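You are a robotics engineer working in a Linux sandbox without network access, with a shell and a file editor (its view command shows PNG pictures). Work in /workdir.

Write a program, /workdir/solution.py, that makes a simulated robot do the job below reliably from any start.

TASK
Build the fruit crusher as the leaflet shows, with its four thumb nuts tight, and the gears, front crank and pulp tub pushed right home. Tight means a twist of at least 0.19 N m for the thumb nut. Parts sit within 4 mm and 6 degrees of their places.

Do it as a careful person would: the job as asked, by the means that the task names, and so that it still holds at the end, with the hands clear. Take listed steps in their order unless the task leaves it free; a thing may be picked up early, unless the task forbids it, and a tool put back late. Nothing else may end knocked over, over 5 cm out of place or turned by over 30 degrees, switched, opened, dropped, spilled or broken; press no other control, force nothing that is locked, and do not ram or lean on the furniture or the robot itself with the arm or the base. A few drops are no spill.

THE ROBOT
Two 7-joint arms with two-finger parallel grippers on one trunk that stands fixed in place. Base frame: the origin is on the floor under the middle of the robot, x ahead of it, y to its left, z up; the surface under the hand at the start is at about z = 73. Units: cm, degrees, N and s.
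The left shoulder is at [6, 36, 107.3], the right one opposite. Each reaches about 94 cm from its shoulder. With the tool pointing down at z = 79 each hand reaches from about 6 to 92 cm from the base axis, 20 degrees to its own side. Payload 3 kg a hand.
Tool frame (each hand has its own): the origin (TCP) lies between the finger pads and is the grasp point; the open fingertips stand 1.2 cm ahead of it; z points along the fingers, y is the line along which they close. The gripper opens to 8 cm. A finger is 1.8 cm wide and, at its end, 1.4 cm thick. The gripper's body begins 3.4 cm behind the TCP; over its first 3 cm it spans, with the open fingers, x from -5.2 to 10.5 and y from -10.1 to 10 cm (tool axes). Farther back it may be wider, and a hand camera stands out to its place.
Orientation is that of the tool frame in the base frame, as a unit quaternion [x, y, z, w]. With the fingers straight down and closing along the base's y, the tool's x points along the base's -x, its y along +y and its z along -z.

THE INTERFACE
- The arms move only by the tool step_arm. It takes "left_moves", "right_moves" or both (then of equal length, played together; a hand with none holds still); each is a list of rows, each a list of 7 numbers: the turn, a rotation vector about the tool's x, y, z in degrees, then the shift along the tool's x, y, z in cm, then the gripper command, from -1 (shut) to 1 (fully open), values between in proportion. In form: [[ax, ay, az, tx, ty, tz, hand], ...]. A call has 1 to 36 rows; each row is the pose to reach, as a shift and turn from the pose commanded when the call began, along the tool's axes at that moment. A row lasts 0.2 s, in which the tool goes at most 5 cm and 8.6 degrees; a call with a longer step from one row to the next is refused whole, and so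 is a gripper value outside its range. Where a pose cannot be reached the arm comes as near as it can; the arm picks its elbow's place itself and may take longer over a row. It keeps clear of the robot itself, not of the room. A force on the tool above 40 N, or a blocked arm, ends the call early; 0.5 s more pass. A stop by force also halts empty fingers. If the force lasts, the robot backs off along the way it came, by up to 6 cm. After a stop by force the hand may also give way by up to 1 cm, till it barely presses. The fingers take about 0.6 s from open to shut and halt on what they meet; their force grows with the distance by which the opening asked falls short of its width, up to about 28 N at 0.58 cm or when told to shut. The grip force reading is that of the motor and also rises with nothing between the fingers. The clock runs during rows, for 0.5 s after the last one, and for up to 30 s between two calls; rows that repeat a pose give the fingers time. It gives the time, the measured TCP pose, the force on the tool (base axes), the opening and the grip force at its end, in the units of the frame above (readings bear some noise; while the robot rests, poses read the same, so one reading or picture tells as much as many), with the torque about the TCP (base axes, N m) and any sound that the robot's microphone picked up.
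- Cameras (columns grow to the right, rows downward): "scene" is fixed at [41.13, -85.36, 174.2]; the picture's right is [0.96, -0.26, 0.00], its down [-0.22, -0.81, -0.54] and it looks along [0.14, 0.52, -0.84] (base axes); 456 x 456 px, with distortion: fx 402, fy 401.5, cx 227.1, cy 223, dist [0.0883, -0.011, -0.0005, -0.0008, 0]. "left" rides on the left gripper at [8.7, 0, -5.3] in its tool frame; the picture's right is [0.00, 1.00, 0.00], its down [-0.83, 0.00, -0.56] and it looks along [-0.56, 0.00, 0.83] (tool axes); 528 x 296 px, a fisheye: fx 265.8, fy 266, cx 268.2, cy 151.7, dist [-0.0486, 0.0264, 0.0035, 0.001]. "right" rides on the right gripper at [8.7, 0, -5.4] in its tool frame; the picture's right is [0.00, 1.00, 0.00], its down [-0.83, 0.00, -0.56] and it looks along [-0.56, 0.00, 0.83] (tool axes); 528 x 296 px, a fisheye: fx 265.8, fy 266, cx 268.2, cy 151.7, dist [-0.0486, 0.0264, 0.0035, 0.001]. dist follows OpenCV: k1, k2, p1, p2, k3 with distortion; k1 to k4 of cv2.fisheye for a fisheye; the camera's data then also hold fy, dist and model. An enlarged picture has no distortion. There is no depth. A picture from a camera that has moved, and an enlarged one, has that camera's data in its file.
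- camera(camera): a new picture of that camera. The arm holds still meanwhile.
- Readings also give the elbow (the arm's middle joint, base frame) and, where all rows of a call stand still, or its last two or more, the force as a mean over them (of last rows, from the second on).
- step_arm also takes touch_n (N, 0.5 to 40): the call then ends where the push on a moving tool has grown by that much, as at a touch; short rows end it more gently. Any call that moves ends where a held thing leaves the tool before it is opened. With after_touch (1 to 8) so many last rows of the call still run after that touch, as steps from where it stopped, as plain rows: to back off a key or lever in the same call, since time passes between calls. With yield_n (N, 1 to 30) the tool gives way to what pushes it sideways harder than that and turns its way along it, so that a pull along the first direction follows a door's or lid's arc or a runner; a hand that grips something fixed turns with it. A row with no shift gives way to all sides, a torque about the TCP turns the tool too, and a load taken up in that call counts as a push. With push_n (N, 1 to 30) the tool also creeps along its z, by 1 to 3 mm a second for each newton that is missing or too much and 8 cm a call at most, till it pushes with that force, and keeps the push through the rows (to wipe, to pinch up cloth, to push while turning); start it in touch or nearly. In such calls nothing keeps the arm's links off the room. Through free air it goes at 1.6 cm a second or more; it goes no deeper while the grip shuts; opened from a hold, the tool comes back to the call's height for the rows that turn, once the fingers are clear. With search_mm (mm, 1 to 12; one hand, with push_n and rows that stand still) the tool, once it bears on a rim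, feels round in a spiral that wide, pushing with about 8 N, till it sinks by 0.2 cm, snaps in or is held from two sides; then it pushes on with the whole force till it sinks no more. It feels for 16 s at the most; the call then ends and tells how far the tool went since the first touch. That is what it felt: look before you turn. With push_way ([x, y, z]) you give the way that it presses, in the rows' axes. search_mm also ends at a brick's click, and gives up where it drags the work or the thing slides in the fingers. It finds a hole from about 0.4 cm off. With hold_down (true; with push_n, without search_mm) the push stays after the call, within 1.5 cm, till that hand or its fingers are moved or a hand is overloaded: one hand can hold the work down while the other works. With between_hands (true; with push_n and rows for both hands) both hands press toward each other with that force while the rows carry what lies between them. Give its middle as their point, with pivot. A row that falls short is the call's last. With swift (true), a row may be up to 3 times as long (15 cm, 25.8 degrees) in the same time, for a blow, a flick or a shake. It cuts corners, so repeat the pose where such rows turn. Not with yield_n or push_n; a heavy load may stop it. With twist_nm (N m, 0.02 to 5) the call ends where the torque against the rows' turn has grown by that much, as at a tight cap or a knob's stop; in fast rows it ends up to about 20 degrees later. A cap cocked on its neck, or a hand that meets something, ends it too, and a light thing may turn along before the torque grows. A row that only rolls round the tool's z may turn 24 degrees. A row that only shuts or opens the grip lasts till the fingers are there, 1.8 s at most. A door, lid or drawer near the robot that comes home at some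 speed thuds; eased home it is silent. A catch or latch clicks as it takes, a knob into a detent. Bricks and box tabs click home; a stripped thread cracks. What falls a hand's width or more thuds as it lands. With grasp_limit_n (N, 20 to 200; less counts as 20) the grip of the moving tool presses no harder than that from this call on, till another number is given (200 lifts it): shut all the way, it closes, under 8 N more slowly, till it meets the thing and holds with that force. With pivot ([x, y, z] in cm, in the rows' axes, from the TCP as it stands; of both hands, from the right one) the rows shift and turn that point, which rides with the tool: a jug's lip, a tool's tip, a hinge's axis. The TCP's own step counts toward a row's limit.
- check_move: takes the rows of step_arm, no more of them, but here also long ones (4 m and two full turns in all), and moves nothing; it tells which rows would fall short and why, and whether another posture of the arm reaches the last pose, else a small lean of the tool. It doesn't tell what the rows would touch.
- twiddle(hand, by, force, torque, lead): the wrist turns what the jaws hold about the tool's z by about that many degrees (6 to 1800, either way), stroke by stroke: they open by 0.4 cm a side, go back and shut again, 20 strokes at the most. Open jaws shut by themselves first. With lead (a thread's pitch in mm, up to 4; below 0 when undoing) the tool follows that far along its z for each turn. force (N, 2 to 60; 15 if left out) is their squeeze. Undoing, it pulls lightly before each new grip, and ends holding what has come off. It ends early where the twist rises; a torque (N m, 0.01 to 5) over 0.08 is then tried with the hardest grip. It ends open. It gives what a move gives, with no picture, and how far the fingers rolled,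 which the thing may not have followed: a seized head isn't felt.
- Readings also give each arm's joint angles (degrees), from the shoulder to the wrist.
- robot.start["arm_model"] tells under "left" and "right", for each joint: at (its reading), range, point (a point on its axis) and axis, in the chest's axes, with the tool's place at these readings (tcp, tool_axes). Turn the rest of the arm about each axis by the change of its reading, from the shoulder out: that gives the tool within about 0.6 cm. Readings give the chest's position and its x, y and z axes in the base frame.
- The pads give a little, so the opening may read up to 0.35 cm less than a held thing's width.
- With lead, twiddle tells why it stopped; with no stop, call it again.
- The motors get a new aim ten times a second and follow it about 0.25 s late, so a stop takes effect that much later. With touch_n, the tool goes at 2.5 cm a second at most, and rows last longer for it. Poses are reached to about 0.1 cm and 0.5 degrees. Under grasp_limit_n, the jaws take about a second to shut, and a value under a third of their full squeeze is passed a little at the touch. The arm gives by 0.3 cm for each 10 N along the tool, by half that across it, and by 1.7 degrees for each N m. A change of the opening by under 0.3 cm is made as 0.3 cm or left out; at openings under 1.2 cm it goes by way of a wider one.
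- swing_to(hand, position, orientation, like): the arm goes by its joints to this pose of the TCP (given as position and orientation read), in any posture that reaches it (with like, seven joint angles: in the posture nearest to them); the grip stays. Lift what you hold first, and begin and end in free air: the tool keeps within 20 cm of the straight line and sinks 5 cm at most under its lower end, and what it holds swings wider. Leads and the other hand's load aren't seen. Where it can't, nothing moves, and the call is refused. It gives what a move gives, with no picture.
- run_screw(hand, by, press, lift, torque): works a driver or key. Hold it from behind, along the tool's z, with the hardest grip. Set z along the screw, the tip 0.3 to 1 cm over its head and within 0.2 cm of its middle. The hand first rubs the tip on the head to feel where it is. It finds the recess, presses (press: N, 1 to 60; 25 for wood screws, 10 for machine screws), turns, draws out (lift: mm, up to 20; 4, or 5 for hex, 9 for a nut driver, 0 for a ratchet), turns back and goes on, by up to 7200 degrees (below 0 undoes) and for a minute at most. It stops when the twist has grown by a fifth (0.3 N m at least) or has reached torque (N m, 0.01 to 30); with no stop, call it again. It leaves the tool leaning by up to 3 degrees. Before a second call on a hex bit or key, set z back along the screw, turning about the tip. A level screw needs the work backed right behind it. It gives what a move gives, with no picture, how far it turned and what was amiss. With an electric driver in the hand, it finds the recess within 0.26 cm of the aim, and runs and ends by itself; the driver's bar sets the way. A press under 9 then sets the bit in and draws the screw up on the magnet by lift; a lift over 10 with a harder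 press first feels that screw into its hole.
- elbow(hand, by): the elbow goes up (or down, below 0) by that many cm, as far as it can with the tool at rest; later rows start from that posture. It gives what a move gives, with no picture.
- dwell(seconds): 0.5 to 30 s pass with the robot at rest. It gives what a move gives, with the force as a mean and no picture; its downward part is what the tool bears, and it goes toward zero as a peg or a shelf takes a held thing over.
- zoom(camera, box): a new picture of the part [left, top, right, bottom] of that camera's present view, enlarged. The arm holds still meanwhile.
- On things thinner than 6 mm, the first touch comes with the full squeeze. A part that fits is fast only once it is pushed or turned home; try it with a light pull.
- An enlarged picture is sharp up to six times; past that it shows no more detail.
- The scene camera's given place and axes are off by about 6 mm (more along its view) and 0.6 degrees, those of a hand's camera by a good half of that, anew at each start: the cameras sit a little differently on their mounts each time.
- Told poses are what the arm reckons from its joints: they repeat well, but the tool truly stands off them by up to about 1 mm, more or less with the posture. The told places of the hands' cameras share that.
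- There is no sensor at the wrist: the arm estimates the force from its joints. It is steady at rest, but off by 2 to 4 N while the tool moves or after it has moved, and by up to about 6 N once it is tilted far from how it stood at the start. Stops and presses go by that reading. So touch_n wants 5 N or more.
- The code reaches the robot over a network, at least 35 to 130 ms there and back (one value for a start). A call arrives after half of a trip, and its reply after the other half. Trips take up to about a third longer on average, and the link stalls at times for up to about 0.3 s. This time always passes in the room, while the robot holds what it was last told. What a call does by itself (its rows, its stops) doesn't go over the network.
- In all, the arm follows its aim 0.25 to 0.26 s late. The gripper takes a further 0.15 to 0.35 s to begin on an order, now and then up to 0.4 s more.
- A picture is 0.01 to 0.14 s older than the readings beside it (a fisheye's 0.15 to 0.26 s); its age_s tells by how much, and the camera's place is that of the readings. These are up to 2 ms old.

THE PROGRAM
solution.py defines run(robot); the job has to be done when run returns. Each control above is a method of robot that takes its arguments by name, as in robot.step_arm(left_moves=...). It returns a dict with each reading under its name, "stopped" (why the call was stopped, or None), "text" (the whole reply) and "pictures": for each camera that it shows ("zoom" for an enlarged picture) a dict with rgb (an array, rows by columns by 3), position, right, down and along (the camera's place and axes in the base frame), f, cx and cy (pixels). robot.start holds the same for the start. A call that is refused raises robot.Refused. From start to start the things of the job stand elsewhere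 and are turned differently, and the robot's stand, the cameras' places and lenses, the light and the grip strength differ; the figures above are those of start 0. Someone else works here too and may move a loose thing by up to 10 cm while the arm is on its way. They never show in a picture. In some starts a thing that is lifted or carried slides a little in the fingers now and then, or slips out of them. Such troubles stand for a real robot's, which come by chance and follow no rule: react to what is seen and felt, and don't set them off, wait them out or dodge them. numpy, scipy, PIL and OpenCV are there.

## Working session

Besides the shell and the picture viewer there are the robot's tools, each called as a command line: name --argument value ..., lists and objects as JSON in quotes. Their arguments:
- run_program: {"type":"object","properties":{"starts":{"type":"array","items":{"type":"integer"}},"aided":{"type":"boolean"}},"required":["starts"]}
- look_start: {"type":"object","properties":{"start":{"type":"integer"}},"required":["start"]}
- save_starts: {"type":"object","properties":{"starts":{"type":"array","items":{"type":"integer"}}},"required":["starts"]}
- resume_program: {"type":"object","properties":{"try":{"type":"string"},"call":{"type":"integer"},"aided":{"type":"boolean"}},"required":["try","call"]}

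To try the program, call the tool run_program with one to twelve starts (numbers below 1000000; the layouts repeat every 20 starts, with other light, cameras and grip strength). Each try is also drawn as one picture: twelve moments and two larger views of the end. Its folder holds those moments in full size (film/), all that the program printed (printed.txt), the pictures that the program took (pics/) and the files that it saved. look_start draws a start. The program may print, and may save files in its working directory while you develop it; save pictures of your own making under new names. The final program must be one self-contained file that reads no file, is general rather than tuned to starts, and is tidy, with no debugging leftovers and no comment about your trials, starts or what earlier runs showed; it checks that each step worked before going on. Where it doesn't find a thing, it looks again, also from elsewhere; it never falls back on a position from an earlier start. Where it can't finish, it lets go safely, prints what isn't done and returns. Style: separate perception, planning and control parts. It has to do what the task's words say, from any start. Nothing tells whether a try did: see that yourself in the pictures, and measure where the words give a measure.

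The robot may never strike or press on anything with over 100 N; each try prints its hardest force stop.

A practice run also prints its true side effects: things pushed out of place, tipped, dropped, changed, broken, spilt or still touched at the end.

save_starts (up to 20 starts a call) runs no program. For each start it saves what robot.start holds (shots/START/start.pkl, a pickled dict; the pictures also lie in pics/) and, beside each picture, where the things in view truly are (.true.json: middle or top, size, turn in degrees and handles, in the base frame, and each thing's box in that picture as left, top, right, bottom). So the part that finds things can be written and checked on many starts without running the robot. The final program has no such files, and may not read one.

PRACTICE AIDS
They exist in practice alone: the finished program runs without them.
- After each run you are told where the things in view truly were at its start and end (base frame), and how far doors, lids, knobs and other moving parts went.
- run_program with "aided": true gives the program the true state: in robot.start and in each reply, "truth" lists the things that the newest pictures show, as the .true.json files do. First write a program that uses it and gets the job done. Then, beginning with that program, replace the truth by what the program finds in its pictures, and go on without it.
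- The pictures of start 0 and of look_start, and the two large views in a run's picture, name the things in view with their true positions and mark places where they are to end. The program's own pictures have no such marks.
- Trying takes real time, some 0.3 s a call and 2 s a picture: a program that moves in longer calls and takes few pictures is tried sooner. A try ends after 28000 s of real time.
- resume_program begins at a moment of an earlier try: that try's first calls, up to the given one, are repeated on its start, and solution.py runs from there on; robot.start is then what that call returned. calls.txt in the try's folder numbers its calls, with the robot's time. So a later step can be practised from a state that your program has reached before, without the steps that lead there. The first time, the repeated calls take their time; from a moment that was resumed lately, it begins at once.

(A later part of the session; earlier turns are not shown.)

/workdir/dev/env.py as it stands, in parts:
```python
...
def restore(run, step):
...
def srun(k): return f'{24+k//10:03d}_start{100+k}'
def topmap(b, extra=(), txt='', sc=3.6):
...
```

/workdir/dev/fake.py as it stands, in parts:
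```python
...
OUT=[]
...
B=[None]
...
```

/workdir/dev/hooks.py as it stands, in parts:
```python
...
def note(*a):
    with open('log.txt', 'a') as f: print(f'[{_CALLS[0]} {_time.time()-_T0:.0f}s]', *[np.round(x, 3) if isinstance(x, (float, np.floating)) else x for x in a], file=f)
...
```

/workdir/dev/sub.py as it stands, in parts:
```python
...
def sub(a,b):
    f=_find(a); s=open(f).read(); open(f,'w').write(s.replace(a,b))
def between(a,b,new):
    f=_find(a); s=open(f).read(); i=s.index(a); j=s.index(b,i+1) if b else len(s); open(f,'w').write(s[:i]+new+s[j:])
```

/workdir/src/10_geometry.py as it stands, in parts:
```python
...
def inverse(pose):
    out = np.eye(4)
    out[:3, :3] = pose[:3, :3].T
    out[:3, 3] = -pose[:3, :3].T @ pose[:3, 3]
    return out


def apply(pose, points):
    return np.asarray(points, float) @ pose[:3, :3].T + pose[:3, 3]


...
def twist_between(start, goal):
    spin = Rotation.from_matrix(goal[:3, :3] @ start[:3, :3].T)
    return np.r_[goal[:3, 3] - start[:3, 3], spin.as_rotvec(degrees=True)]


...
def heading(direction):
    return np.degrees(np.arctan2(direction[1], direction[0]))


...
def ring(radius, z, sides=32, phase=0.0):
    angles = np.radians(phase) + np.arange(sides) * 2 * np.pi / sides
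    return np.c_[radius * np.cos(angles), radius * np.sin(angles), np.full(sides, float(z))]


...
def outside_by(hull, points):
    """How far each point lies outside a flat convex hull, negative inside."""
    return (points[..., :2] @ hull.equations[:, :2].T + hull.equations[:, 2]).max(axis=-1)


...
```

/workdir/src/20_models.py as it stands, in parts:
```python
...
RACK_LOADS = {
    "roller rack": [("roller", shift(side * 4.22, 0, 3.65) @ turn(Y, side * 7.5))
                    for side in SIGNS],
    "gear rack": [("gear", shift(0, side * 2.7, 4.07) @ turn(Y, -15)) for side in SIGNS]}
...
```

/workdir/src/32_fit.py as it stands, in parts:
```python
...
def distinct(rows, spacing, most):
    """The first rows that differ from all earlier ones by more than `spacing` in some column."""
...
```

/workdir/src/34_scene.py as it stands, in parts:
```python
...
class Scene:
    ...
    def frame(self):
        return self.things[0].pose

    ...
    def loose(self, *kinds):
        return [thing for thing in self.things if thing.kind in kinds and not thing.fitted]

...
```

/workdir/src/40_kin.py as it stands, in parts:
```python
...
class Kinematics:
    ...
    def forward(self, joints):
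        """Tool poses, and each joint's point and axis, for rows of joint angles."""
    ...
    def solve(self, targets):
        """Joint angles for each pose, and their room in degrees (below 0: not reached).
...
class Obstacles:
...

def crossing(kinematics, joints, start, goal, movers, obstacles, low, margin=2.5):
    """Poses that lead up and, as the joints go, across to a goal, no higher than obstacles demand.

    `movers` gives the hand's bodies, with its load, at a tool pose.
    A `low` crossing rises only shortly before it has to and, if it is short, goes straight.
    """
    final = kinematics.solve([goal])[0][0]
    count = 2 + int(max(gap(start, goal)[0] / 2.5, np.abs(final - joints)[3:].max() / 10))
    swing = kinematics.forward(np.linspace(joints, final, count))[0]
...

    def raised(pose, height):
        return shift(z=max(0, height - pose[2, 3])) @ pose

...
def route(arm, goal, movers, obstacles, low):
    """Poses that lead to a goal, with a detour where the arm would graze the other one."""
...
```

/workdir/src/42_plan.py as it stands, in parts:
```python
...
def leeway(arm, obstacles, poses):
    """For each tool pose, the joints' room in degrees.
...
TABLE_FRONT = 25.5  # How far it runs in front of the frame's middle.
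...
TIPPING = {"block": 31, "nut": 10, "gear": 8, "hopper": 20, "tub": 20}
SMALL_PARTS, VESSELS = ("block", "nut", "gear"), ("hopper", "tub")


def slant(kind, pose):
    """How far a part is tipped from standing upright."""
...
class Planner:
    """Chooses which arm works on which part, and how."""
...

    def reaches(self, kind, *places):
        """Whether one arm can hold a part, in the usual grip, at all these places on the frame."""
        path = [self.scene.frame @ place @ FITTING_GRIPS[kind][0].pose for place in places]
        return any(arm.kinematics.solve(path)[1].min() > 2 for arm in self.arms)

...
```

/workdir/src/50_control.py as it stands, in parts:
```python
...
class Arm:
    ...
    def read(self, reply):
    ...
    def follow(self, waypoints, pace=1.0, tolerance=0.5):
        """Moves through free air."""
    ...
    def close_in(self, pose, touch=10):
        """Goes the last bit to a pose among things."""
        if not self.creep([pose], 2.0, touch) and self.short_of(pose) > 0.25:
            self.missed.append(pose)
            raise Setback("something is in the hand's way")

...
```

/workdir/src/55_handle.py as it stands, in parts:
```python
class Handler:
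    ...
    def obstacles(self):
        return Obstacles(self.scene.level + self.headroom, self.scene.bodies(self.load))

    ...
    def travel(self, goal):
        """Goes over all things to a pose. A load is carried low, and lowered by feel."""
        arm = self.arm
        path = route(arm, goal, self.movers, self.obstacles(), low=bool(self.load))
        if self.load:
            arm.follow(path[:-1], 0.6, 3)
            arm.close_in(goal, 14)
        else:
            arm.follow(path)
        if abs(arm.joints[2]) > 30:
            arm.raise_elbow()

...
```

```bash
cd /workdir; cp -r src /tmp/src_final5; python3 - <<'E'
import sys; sys.path.insert(0,'dev'); from sub import *
between('def crossing(kinematics, joints, start, goal, movers, obstacles, low, margin=2.5):','    def raised(pose, height):','''def arcs(start, goal):
    """Smooth tracks of all kinds, as rows of points, from a point to level with it under another."""
    way, part = (goal - start) * [1, 1, 0], np.linspace(0, 1, 31)[:, None]
    bends = np.vstack([ring(share * np.linalg.norm(way), 0, 12, heading(way))
                       for share in (1, 2, 3)])[:, None]
    leaving, arriving = part * (1 - part) ** 2 * bends, part ** 2 * (part - 1) * bends
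    return np.vstack(start + part ** 2 * (3 - 2 * part) * way + leaving[:, None] + arriving)


def crossing(kinematics, joints, start, goal, movers, obstacles, low, margin=2.5, track=None):
    """Poses that lead up and across to a goal, no higher than obstacles demand.

    They follow the track, if one is given, or else go as the joints go.
    `movers` gives the hand's bodies, with its load, at a tool pose.
    A `low` crossing rises only shortly before it has to and, if it is short, goes straight.
    """
    line = np.array([start[:3, 3], goal[:3, 3]] if track is None else track)
    gone = np.r_[0, np.cumsum(np.linalg.norm(np.diff(line, axis=0), axis=1) + 1e-9)]
    final = kinematics.solve([goal])[0][0]
    count = 2 + int(max(gone[-1] / 2.5, np.abs(final - joints)[3:].max() / 10))
    swing = kinematics.forward(np.linspace(joints, final, count))[0]
    first, last = twist_between(swing[0], start), twist_between(swing[-1], goal)
    across = np.array(list(map(nudged, swing, np.linspace(first, last, count))))
    steered = across.copy()
    steered[:, :2, 3] = interp1d(gone, line[:, :2], axis=0)(np.linspace(0, gone[-1], count))
    levels = np.linspace(start[2, 3], goal[2, 3], count)
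    if low:
        to_go = np.linalg.norm((steered - goal)[:, :2, 3], axis=1)
        levels = np.minimum(levels, np.maximum(start[2, 3], goal[2, 3] - to_go))
    across[:, 2, 3] = steered[:, 2, 3] = levels
    if track is not None or (low and gone[-1] < 20 and kinematics.solve(steered)[1].min() > 2):
        across = steered

''')
sub('''    def reaches(self, kind, *places):''','''    def _risk(self, thing, tracks):
        """For tracks along which a small part is carried, how much harm its fall could do.

        It could drop into the frame, behind it or off the table, or onto one of the HAZARDS.
        """
        x, y, z = np.moveaxis(apply(inverse(self.scene.frame), tracks), -1, 0)
        beside_opening = np.maximum(np.abs(x) - 7, np.abs(y) - 4).clip(0)
        peril = (0.01 + z / 500 + np.exp(-beside_opening / 1.5) + 0.05 * ((x > 9) & (np.abs(y) < 13))
                 + np.exp(-(x + TABLE_FRONT) / (1.5 + z / 4)))
        for other in set(self.scene.loose(*HAZARDS)) - {thing}:
            ground = ConvexHull(apply(other.pose, other.shape.corners)[:, :2])
            peril += 0.25 * np.exp(-(outside_by(ground, tracks).clip(0) / 2.5) ** 2)
        steps = np.linalg.norm(np.diff(tracks, axis=-2), axis=-1)
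        return ((peril[..., 1:] + peril[..., :-1]) / 2 * steps).sum(axis=-1)

    def carrying_route(self, thing, arm, goal, movers, obstacles):
        """Poses that lead a load low to a goal; a small one goes where a fall would matter least."""
        routes = [route(arm, goal, movers, obstacles, True)]
        if thing.kind in SMALL_PARTS and np.linalg.norm((goal - arm.tool)[:2, 3]) > 6:
            tracks = arcs(arm.tool[:3, 3], goal[:3, 3])
            tracks = tracks[np.argsort(self._risk(thing, tracks))[:400]]
            needed = min(6, *leeway(arm, obstacles, [arm.tool, goal]) - 1)
            for track in distinct(tracks.reshape(len(tracks), -1), 3.5, 12):
                poses = crossing(arm.kinematics, arm.joints, arm.tool, goal, movers, obstacles, True,
                                 track=track.reshape(-1, 3))
                if leeway(arm, obstacles, poses).min() > needed:
                    routes.append(poses + [goal])
        note('routes', thing, routes)  #D
        return min(routes, key=lambda poses: self._risk(thing, np.array([arm.tool, *poses])[:, :3, 3]))

    def reaches(self, kind, *places):''')
sub('''SMALL_PARTS, VESSELS = ("block", "nut", "gear"), ("hopper", "tub")
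''','''SMALL_PARTS, VESSELS = ("block", "nut", "gear"), ("hopper", "tub")
# Things that a falling part would topple or get lost in.
HAZARDS = ("nut", "leaflet", *VESSELS, *RACK_LOADS)
''')
sub('''        path = route(arm, goal, self.movers, self.obstacles(), low=bool(self.load))
        if self.load:
            arm.follow(path[:-1], 0.6, 3)
            arm.close_in(goal, 14)
        else:
            arm.follow(path)
''','''        if self.load:
            path = self.planner.carrying_route(self.load, arm, goal, self.movers, self.obstacles())
            arm.follow(path[:-1], 0.6, 3)
            arm.close_in(goal, 14)
        else:
            arm.follow(route(arm, goal, self.movers, self.obstacles(), False))
''')
E
sed -n 1,32p src/10_geometry.py; sed -n '/^def arcs/,/^def route/p' src/40_kin.py | tail -22; cat dev/sub.py; grep -n "def note" -A8 dev/hooks.py
```

```text
"""Builds the fruit crusher of the leaflet with a two-armed robot.

The file has six parts: geometry, the kit's models, perception, planning, control and the job.
Lengths are in cm, angles in degrees and forces in N. A pose is a 4 x 4 matrix.
"""
import collections
import functools
import itertools

import cv2
import numpy as np
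from scipy.spatial import ConvexHull
from scipy.spatial.transform import Rotation

# ======================================================================================
# Geometry
# ======================================================================================

X, Y, Z = np.eye(3)


def shift(x=0.0, y=0.0, z=0.0):
    pose = np.eye(4)
    pose[:3, 3] = x, y, z
    return pose


def turn(axis, angle=1.0):
    pose = np.eye(4)
    pose[:3, :3] = cv2.Rodrigues(np.radians(np.asarray(axis, float) * angle))[0]
    return pose

    steered = across.copy()
    steered[:, :2, 3] = interp1d(gone, line[:, :2], axis=0)(np.linspace(0, gone[-1], count))
    levels = np.linspace(start[2, 3], goal[2, 3], count)
    if low:
        to_go = np.linalg.norm((steered - goal)[:, :2, 3], axis=1)
        levels = np.minimum(levels, np.maximum(start[2, 3], goal[2, 3] - to_go))
    across[:, 2, 3] = steered[:, 2, 3] = levels
    if track is not None or (low and gone[-1] < 20 and kinematics.solve(steered)[1].min() > 2):
        across = steered

    def raised(pose, height):
        return shift(z=max(0, height - pose[2, 3])) @ pose

    heights, height = [], min(start[2, 3], goal[2, 3])
    for pose in across:
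        while obstacles.clearance(movers(raised(pose, height)), margin) < margin:
            height = max(height, pose[2, 3]) + 1
        heights.append(height)
    return list(map(raised, across, heights[2:] * low + [height] * count))


def route(arm, goal, movers, obstacles, low):
import glob as _g
def _find(a):
    fs=[f for f in sorted(_g.glob('/workdir/src/*.py')) if a in open(f).read()]
    assert len(fs)==1 and open(fs[0]).read().count(a)==1,(fs,a); return fs[0]
def sub(a,b):
    f=_find(a); s=open(f).read(); open(f,'w').write(s.replace(a,b))
def between(a,b,new):
    f=_find(a); s=open(f).read(); i=s.index(a); j=s.index(b,i+1) if b else len(s); open(f,'w').write(s[:i]+new+s[j:])
8:def note(*a):
9-    with open('log.txt', 'a') as f: print(f'[{_CALLS[0]} {_time.time()-_T0:.0f}s]', *[np.round(x, 3) if isinstance(x, (float, np.floating)) else x for x in a], file=f)
10-def keep_view(arm, view):
11-    view.call = _CALLS[0]
12-    with open('views.pkl', 'ab') as f:
13-        _pickle.dump(dict(call=_CALLS[0], side=arm.side, tool=arm.tool, opening=arm.opening, correction=arm.correction, told=view.told, truth=_TRUTH[0]), f)
14-_TRUTH = [None]
15-class Logged:
16-    def __init__(s, robot): s._r = robot; s.start = robot.start; s.Refused = robot.Refused
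```

```bash
cd /workdir; python3 - <<'E'
import sys; sys.path.insert(0,'dev'); from sub import *
sub('from scipy.spatial import ConvexHull\n','from scipy.interpolate import interp1d\nfrom scipy.spatial import ConvexHull\n')
sub("        note('routes', thing, routes)  #D\n","")
E
cat > dev/t_routes.py <<'E'
"""Draws the carry routes of small parts: red = usual, green/blue = chosen (blue where high)."""
__name__='x'; exec(open('/workdir/dev/fake.py').read())
_cr=Planner.carrying_route; REC=[]
def cr(p,thing,arm,goal,movers,ob):
    t0=time.process_time(); r=_cr(p,thing,arm,goal,movers,ob); dt=time.process_time()-t0
    if thing.kind in SMALL_PARTS and np.linalg.norm((goal-arm.tool)[:2,3])>6:
        u=route(arm,goal,movers,ob,True); P=[np.array([arm.tool,*x])[:,:3,3] for x in (u,r)]
        REC.append((thing.kind,P,[p._risk(thing,x) for x in P],dt,arm.side))
    return r
Planner.carrying_route=cr
for k in map(int,sys.argv[1:]):
    b=restore(srun(k),1); b.__class__=Dry; B[0]=b; b.extra=[]; REC.clear(); flags=[]
    for n,(name,f,*a) in list(enumerate(b.steps()))[1:15]:
        OUT.clear()
        try: f(*a)
        except Setback as e: OUT.append(f'[FAIL({e})]'); b.load=None
        flags+=[name.split()[-1][:3]+o for o in OUT if o[0]=='[' and 'edge' not in o]
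    sc=5; ims=[]
    for kinds in (('block',),('nut','gear')):
        im=topmap(restore(srun(k),1),[],str(k),sc); Pp=lambda p:np.round(np.c_[(58-p[:,1])*sc,(102-p[:,0])*sc]).astype(np.int32)
        e=b.scene.frame[0,3]-TABLE_FRONT; cv2.polylines(im,[Pp(np.array([[e,60],[e,-70]]))],False,(0,0,0))
        for kind,(u,r),risk,dt,side in REC:
            if kind in kinds:
                cv2.polylines(im,[Pp(u)],False,(120,120,255),1,cv2.LINE_AA)
                for p,q in zip(r,r[1:]): cv2.polylines(im,[Pp(np.array([p,q]))],False,(0,170,0) if q[2]<83 else (255,60,0),2,cv2.LINE_AA)
        y0=int((102-b.scene.frame[0,3]-25)*sc); ims.append(im[max(y0,0):max(y0,0)+55*sc])
    cv2.imwrite(f'/tmp/rt_{k:02d}.png',np.hstack(ims))
    print(k,' '.join(f'{kind[0]}{side[0].upper()}{r[0]:.1f}>{r[1]:.1f}' for kind,_,r,dt,side in REC),f'cpu {max(x[3] for x in REC):.1f}',*flags,flush=True)
E
(python3 dev/t_routes.py 15 8 > /tmp/d1.txt 2>&1 & python3 dev/t_routes.py 19 2 > /tmp/d2.txt 2>&1; wait); cat /tmp/d1.txt /tmp/d2.txt; python3 -c "
import cv2,numpy as np
cv2.imwrite('view/a.png',np.vstack([cv2.imread(f'/tmp/rt_{k:02d}.png') for k in (15,19,8,2)]))"
```

```text
15 bL10.6>7.9 bR9.8>8.7 bR18.0>11.3 bL16.7>16.7 nR7.6>6.7 nR8.7>7.8 nR16.1>7.8 nR12.2>7.9 gR7.5>5.2 gR8.6>7.2 cpu 1.0 bar[unreach 4/15] bar[jump j5 82] bar[jump j5 68]
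8 bL8.3>5.7 bR8.1>5.2 bL16.7>9.2 bR16.9>10.8 nR11.1>8.8 nR5.8>5.1 nR19.0>12.0 nR11.2>7.5 gR8.7>6.0 gR10.1>7.8 cpu 1.0
19 bR11.5>7.5 bR6.7>4.5 bR17.3>11.7 bR16.0>9.0 nR11.0>8.3 nR6.9>4.7 nR16.7>11.1 nR14.7>6.9 gR6.8>6.2 gR8.3>7.5 cpu 1.0
2 bR6.9>4.6 bR4.1>4.1 bL17.2>9.3 bL1.3>1.1 bL17.0>11.0 nR6.7>5.9 nL3.2>3.0 nL25.2>7.3 nR19.3>11.1 gR9.8>7.3 gR12.0>8.5 cpu 1.0
```

View /workdir/view/a.png

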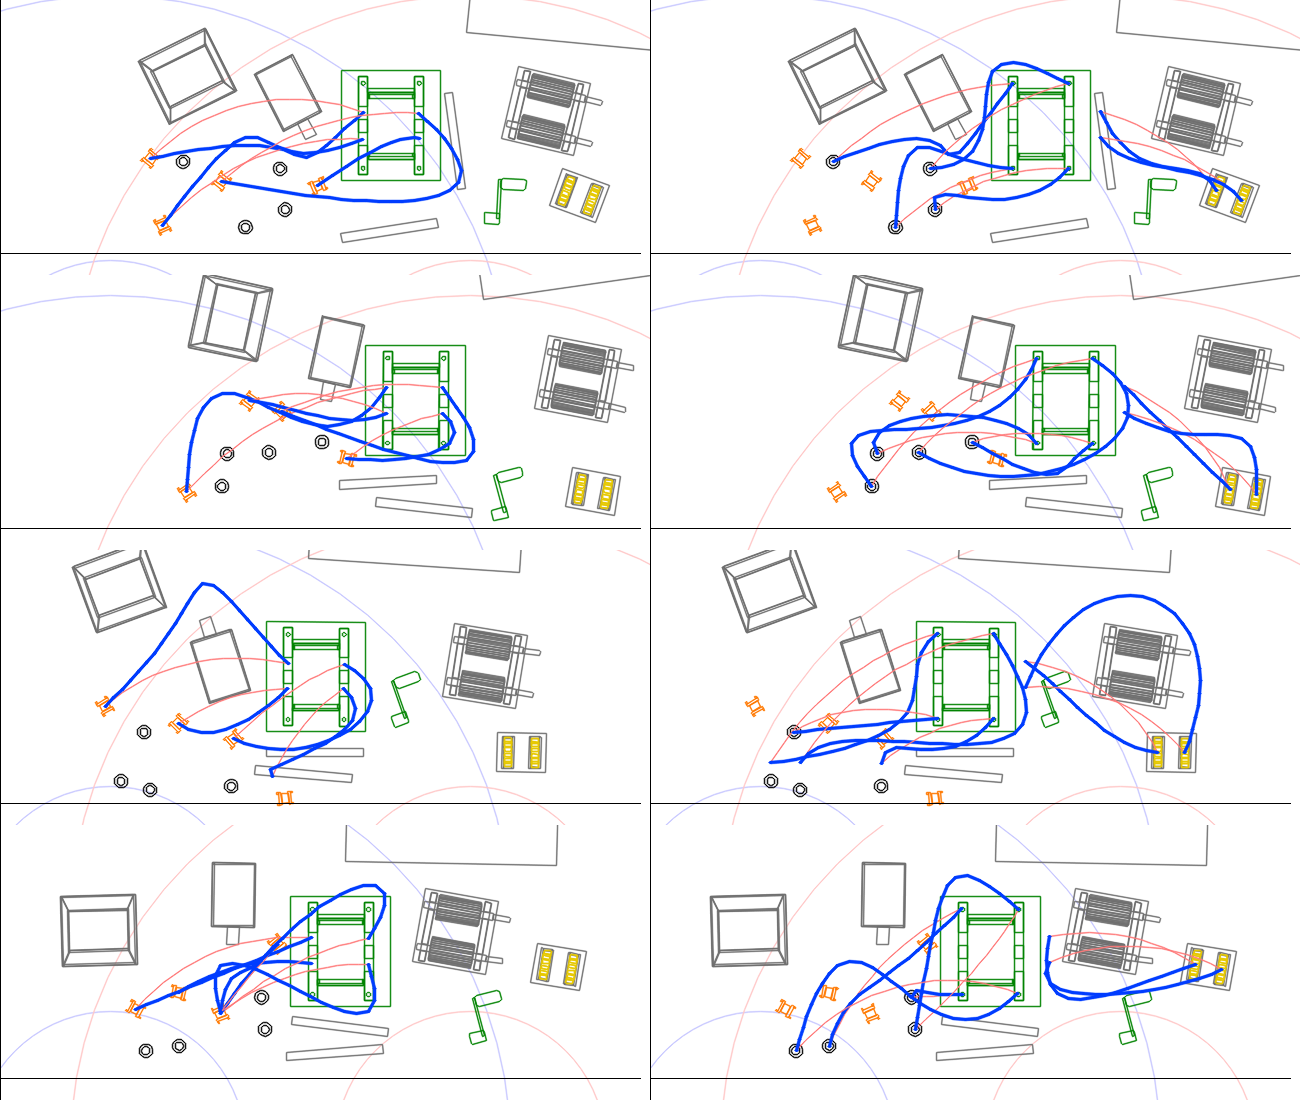

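```bash
cd /workdir && ls dev src && wc -l src/*.py && cat src/40_kin.py
```

```text
dev:
build.sh
cL.npy
cR.npy
calls.py
dry.sh
env.py
fake.py
final_2.py
final_3.py
final_4.py
final_5.py
gearshots.py
hooks.py
lg.sh
m_frame.py
m_leaf.py
m_parts.py
m_roller.py
meas.py
mk.sh
mont.py
slips.py
slips2.py
sub.py
t_cal.py
t_cases.py
t_edge.py
t_fallen.py
t_fallen2.py
t_fallen3.py
t_final_survey.py
t_fr.py
t_mem.py
t_mix.py
t_pads.py
t_routes.py
t_stock.py
t_tell.py
t_tell2.py
t_vessel.py
tile.py
tr.py
x_along.py
x_cal.py
x_flip.py
x_rol.py
x_run.py
x_stress.py
x_survey.py
xlib.py

src:
10_geometry.py
20_models.py
30_view.py
32_fit.py
34_scene.py
40_kin.py
42_plan.py
50_control.py
55_handle.py
60_job.py
   193 src/10_geometry.py
   203 src/20_models.py
   164 src/30_view.py
   238 src/32_fit.py
   166 src/34_scene.py
   221 src/40_kin.py
   567 src/42_plan.py
   153 src/50_control.py
   409 src/55_handle.py
   328 src/60_job.py
  2642 total


# ======================================================================================
# Planning
# ======================================================================================

FOREARM_RADIUS, SHOULDER_BERTH = 5.5, 13


class Kinematics:
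    """One arm's joints, for telling beforehand which poses it reaches with room to spare."""

    def __init__(self, model, chest):
        self.at = np.array(model["at"], float)
        self.low, self.high = np.array(model["range"], float).T
        self.points = apply(chest, model["point"])
        self.axes = unit(np.array(model["axis"]) @ chest[:3, :3].T)
        tool = shift(*model["tcp"])
        tool[:3, :3] = Rotation.from_matrix(np.array(model["tool_axes"]).T).as_matrix()
        self.tool = chest @ tool
        self.shoulder = self.points[0]

    def forward(self, joints):
        """Tool poses, and each joint's point and axis, for rows of joint angles."""
        chain = np.tile(np.eye(4), (len(joints), 1, 1))
        points, axes = [], []
        for point, axis, angles in zip(self.points, self.axes, np.radians(joints - self.at).T):
            points.append(chain[:, :3, :3] @ point + chain[:, :3, 3])
            axes.append(chain[:, :3, :3] @ axis)
            link = np.tile(np.eye(4), (len(joints), 1, 1))
            link[:, :3, :3] = Rotation.from_rotvec(np.outer(angles, axis)).as_matrix()
            link[:, :3, 3] = point - link[:, :3, :3] @ point
            chain = chain @ link
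        return chain @ self.tool, np.stack(points, 1), np.stack(axes, 1)

    def forearm(self, joints):
        """For rows of joint angles, the middles of balls of FOREARM_RADIUS that cover the forearm."""
        _, points, axes = self.forward(joints)
        back = unit(points[:, 3] - points[:, 5])
        return np.stack([points[:, 5] + along * back + aside * axes[:, 5]
                         for along in (0, 7, 14, 21) for aside in (-5, 0, 5)], axis=1)

    def shoulder_room(self, joints):
        """For rows of joint angles, the room left to the other arm, from its shoulder up."""
        def distance(points):
            offsets = np.minimum(points - self.shoulder * [1, -1, 1], [np.inf, np.inf, 0])
            return np.linalg.norm(offsets, axis=2).min(axis=1)

        corners = np.vstack([PALM.corners, WRIST.corners])
        hand = distance(np.array([apply(pose, corners) for pose in self.forward(joints)[0]]))
        return np.minimum(hand, distance(self.forearm(joints)) - FOREARM_RADIUS) - SHOULDER_BERTH

    def bearing(self, point):
        return heading(np.asarray(point)[:2] - self.shoulder[:2])

    def _descend(self, joints, targets, ease, low, high):
        """Moves the joints toward the targets within limits. Tells which have arrived."""
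        for _ in range(22):
            poses, points, axes = self.forward(joints)
            spin = Rotation.from_matrix(targets[:, :3, :3] @ poses[:, :3, :3].transpose(0, 2, 1))
            error = np.c_[(targets[:, :3, 3] - poses[:, :3, 3]) / 30, spin.as_rotvec()][..., None]
            levers = np.cross(axes, poses[:, None, :3, 3] - points) / 30
            jacobian = np.concatenate([levers, axes], axis=2)
            free = ease * np.where((joints > low) & (joints < high), 1, 0.05)
            jacobian = jacobian * free[..., None]
            damping = 0.001 + 0.02 * np.abs(error).max(axis=1, keepdims=True)
            normal = jacobian.transpose(0, 2, 1) @ jacobian + damping * np.eye(6)
            step = np.degrees(jacobian @ np.linalg.solve(normal, error))[..., 0] * free
            step *= np.minimum(1, 20 / (np.abs(step).max(axis=1, keepdims=True) + 1e-9))
            joints = np.clip(joints + step, low, high)
        return joints, np.abs(error).max(axis=(1, 2)) < 0.006

    def _room(self, joints):
        room = np.minimum(joints - self.low, self.high - joints)
        room[:, 2] = 40 - np.abs(joints[:, 2]) / 2
        room[:, 3] = np.minimum(3 * room[:, 3], joints[:, 3] - 33)
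        room[:, 4] -= 50
        room[:, 6] -= 15
        return room.min(axis=1)

    def solve(self, targets):
        """Joint angles for each pose, and their room in degrees (below 0: not reached).

        The elbow stays up, unless swinging it aside spares the wrist its limits.
        """
        targets = np.array(targets)
        joints = np.tile([0, 10, 0, 115, 0, 60, 0.0], (len(targets), 1))
        wrists = targets[:, :3, 3] - 20 * targets[:, :3, 2]
        joints[:, 0] = self.axes[0, 2] * heading((wrists - self.shoulder).T)
        poses, _, axes = self.forward(joints)
        rest = Rotation.from_matrix(targets[:, :3, :3] @ poses[:, :3, :3].transpose(0, 2, 1))
        joints[:, 6] = np.einsum("ij,ij->i", rest.as_rotvec(degrees=True), axes[:, 6])
        spin_freely = np.eye(7)[6] * 360
        joints, arrived = self._descend(joints, targets, np.array([1, 1, 0.1, 1, 1, 1, 1]),
                                        self.low - spin_freely, self.high + spin_freely)
        middle = (self.low[6] + self.high[6]) / 2
        joints[:, 6] = middle + wrap(joints[:, 6] - middle)
        room = np.where(arrived, self._room(joints), -99)
        cramped = np.flatnonzero(arrived & (room < 6) & (joints[:, 3] > 90))
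        if len(cramped):
            margin = np.array([10, 10, 0, 3, 70, 10, 25])
            swung, arrived = self._descend(joints[cramped], targets[cramped], np.ones(7),
                                           self.low + margin, self.high - margin)
            better = arrived & (self._room(swung) > 6)
            joints[cramped[better]], room[cramped[better]] = swung[better], 6
        return joints, room


def bounds(shape, pose):
    corners = apply(pose, shape.corners)
    return corners.min(axis=0), corners.max(axis=0)


class Obstacles:
    """The table and what stands on it, as (shape, pose) pairs."""

    def __init__(self, level, bodies):
        self.level = level
        self.bodies = [(shape, pose, *bounds(shape, pose), apply(pose, shape.points))
                       for shape, pose in bodies]

    def forearm_room(self, forearms):
        """For each row of balls that cover a forearm, its distance from the obstacles."""
        balls = forearms.reshape(-1, 3)
        least = np.full(len(balls), FOREARM_RADIUS + 10)
        for shape, pose, low, high, _ in self.bodies:
            to_bounds = np.linalg.norm(balls - np.clip(balls, low, high), axis=1)
            near = to_bounds < least
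            if near.any():
                to_shape = shape.distance(apply(inverse(pose), balls[near]))
                least[near] = np.minimum(least[near], np.maximum(to_shape, to_bounds[near]))
        return least.reshape(len(forearms), -1).min(axis=1) - FOREARM_RADIUS

    def clearance(self, movers, enough=3.0, table=True):
        """The least distance of the moving bodies from the obstacles, up to `enough`."""
        least = enough
        for shape, pose in movers:
            low, high = bounds(shape, pose)
            if table:
                least = min(least, low[2] - self.level)
            own = apply(pose, shape.points)
            for other, place, other_low, other_high, points in self.bodies:
                margin = max(least, 0)
                start = np.maximum(low, other_low) - margin
                end = np.minimum(high, other_high) + margin
                if (start > end).any():
                    continue
                for solid, at, probes in ((other, place, own), (shape, pose, points)):
                    probes = probes[((probes > start) & (probes < end)).all(axis=1)]
                    if len(probes):
                        least = min(least, solid.distance(apply(inverse(at), probes)).min())
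        return least


def arcs(start, goal):
    """Smooth tracks of all kinds, as rows of points, from a point to level with it under another."""
    way, part = (goal - start) * [1, 1, 0], np.linspace(0, 1, 31)[:, None]
    bends = np.vstack([ring(share * np.linalg.norm(way), 0, 12, heading(way))
                       for share in (1, 2, 3)])[:, None]
    leaving, arriving = part * (1 - part) ** 2 * bends, part ** 2 * (part - 1) * bends
    return np.vstack(start + part ** 2 * (3 - 2 * part) * way + leaving[:, None] + arriving)


def crossing(kinematics, joints, start, goal, movers, obstacles, low, margin=2.5, track=None):
    """Poses that lead up and across to a goal, no higher than obstacles demand.

    They follow the track, if one is given, or else go as the joints go.
    `movers` gives the hand's bodies, with its load, at a tool pose.
    A `low` crossing rises only shortly before it has to and, if it is short, goes straight.
    """
    line = np.array([start[:3, 3], goal[:3, 3]] if track is None else track)
    gone = np.r_[0, np.cumsum(np.linalg.norm(np.diff(line, axis=0), axis=1) + 1e-9)]
    final = kinematics.solve([goal])[0][0]
    count = 2 + int(max(gone[-1] / 2.5, np.abs(final - joints)[3:].max() / 10))
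    swing = kinematics.forward(np.linspace(joints, final, count))[0]
    first, last = twist_between(swing[0], start), twist_between(swing[-1], goal)
    across = np.array(list(map(nudged, swing, np.linspace(first, last, count))))
    steered = across.copy()
    steered[:, :2, 3] = interp1d(gone, line[:, :2], axis=0)(np.linspace(0, gone[-1], count))
    levels = np.linspace(start[2, 3], goal[2, 3], count)
    if low:
        to_go = np.linalg.norm((steered - goal)[:, :2, 3], axis=1)
        levels = np.minimum(levels, np.maximum(start[2, 3], goal[2, 3] - to_go))
    across[:, 2, 3] = steered[:, 2, 3] = levels
    if track is not None or (low and gone[-1] < 20 and kinematics.solve(steered)[1].min() > 2):
        across = steered

    def raised(pose, height):
        return shift(z=max(0, height - pose[2, 3])) @ pose

    heights, height = [], min(start[2, 3], goal[2, 3])
    for pose in across:
        while obstacles.clearance(movers(raised(pose, height)), margin) < margin:
            height = max(height, pose[2, 3]) + 1
        heights.append(height)
    return list(map(raised, across, heights[2:] * low + [height] * count))


def route(arm, goal, movers, obstacles, low):
    """Poses that lead to a goal, with a detour where the arm would graze the other one."""
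    def room(poses):
        return kinematics.shoulder_room(kinematics.solve(poses)[0])

    kinematics, ends = arm.kinematics, [arm.tool, goal]
    direct = crossing(kinematics, arm.joints, *ends, movers, obstacles, low) + [goal]
    least = min(0, *room(ends) - 0.3)
    if room(direct).min() > least:
        return direct
    for ahead, aside in ((5, 0), (0, 7), (7, 7), (12, 0), (0, 15), (12, 15)):
        away = shift(ahead, aside * np.sign(kinematics.shoulder[1]))
        stops = [away @ end for end, space in zip(ends, room(ends)) if space < 20] + [goal]
        joints, spare = kinematics.solve(stops)
        path = []
        for posture, start, end in zip([arm.joints, *joints], [arm.tool, *stops], stops):
            margin = np.clip(max(gap(start, end)) / 12, 0.6, 2.5)
            path += crossing(kinematics, posture, start, end, movers, obstacles, low, margin)
        if spare.min() > 0 and room(path).min() > least:
            note('detour', ahead, aside)  #D
            return path + [goal]
    note('detour', 'none', room(direct).min())  #D
    return direct
```

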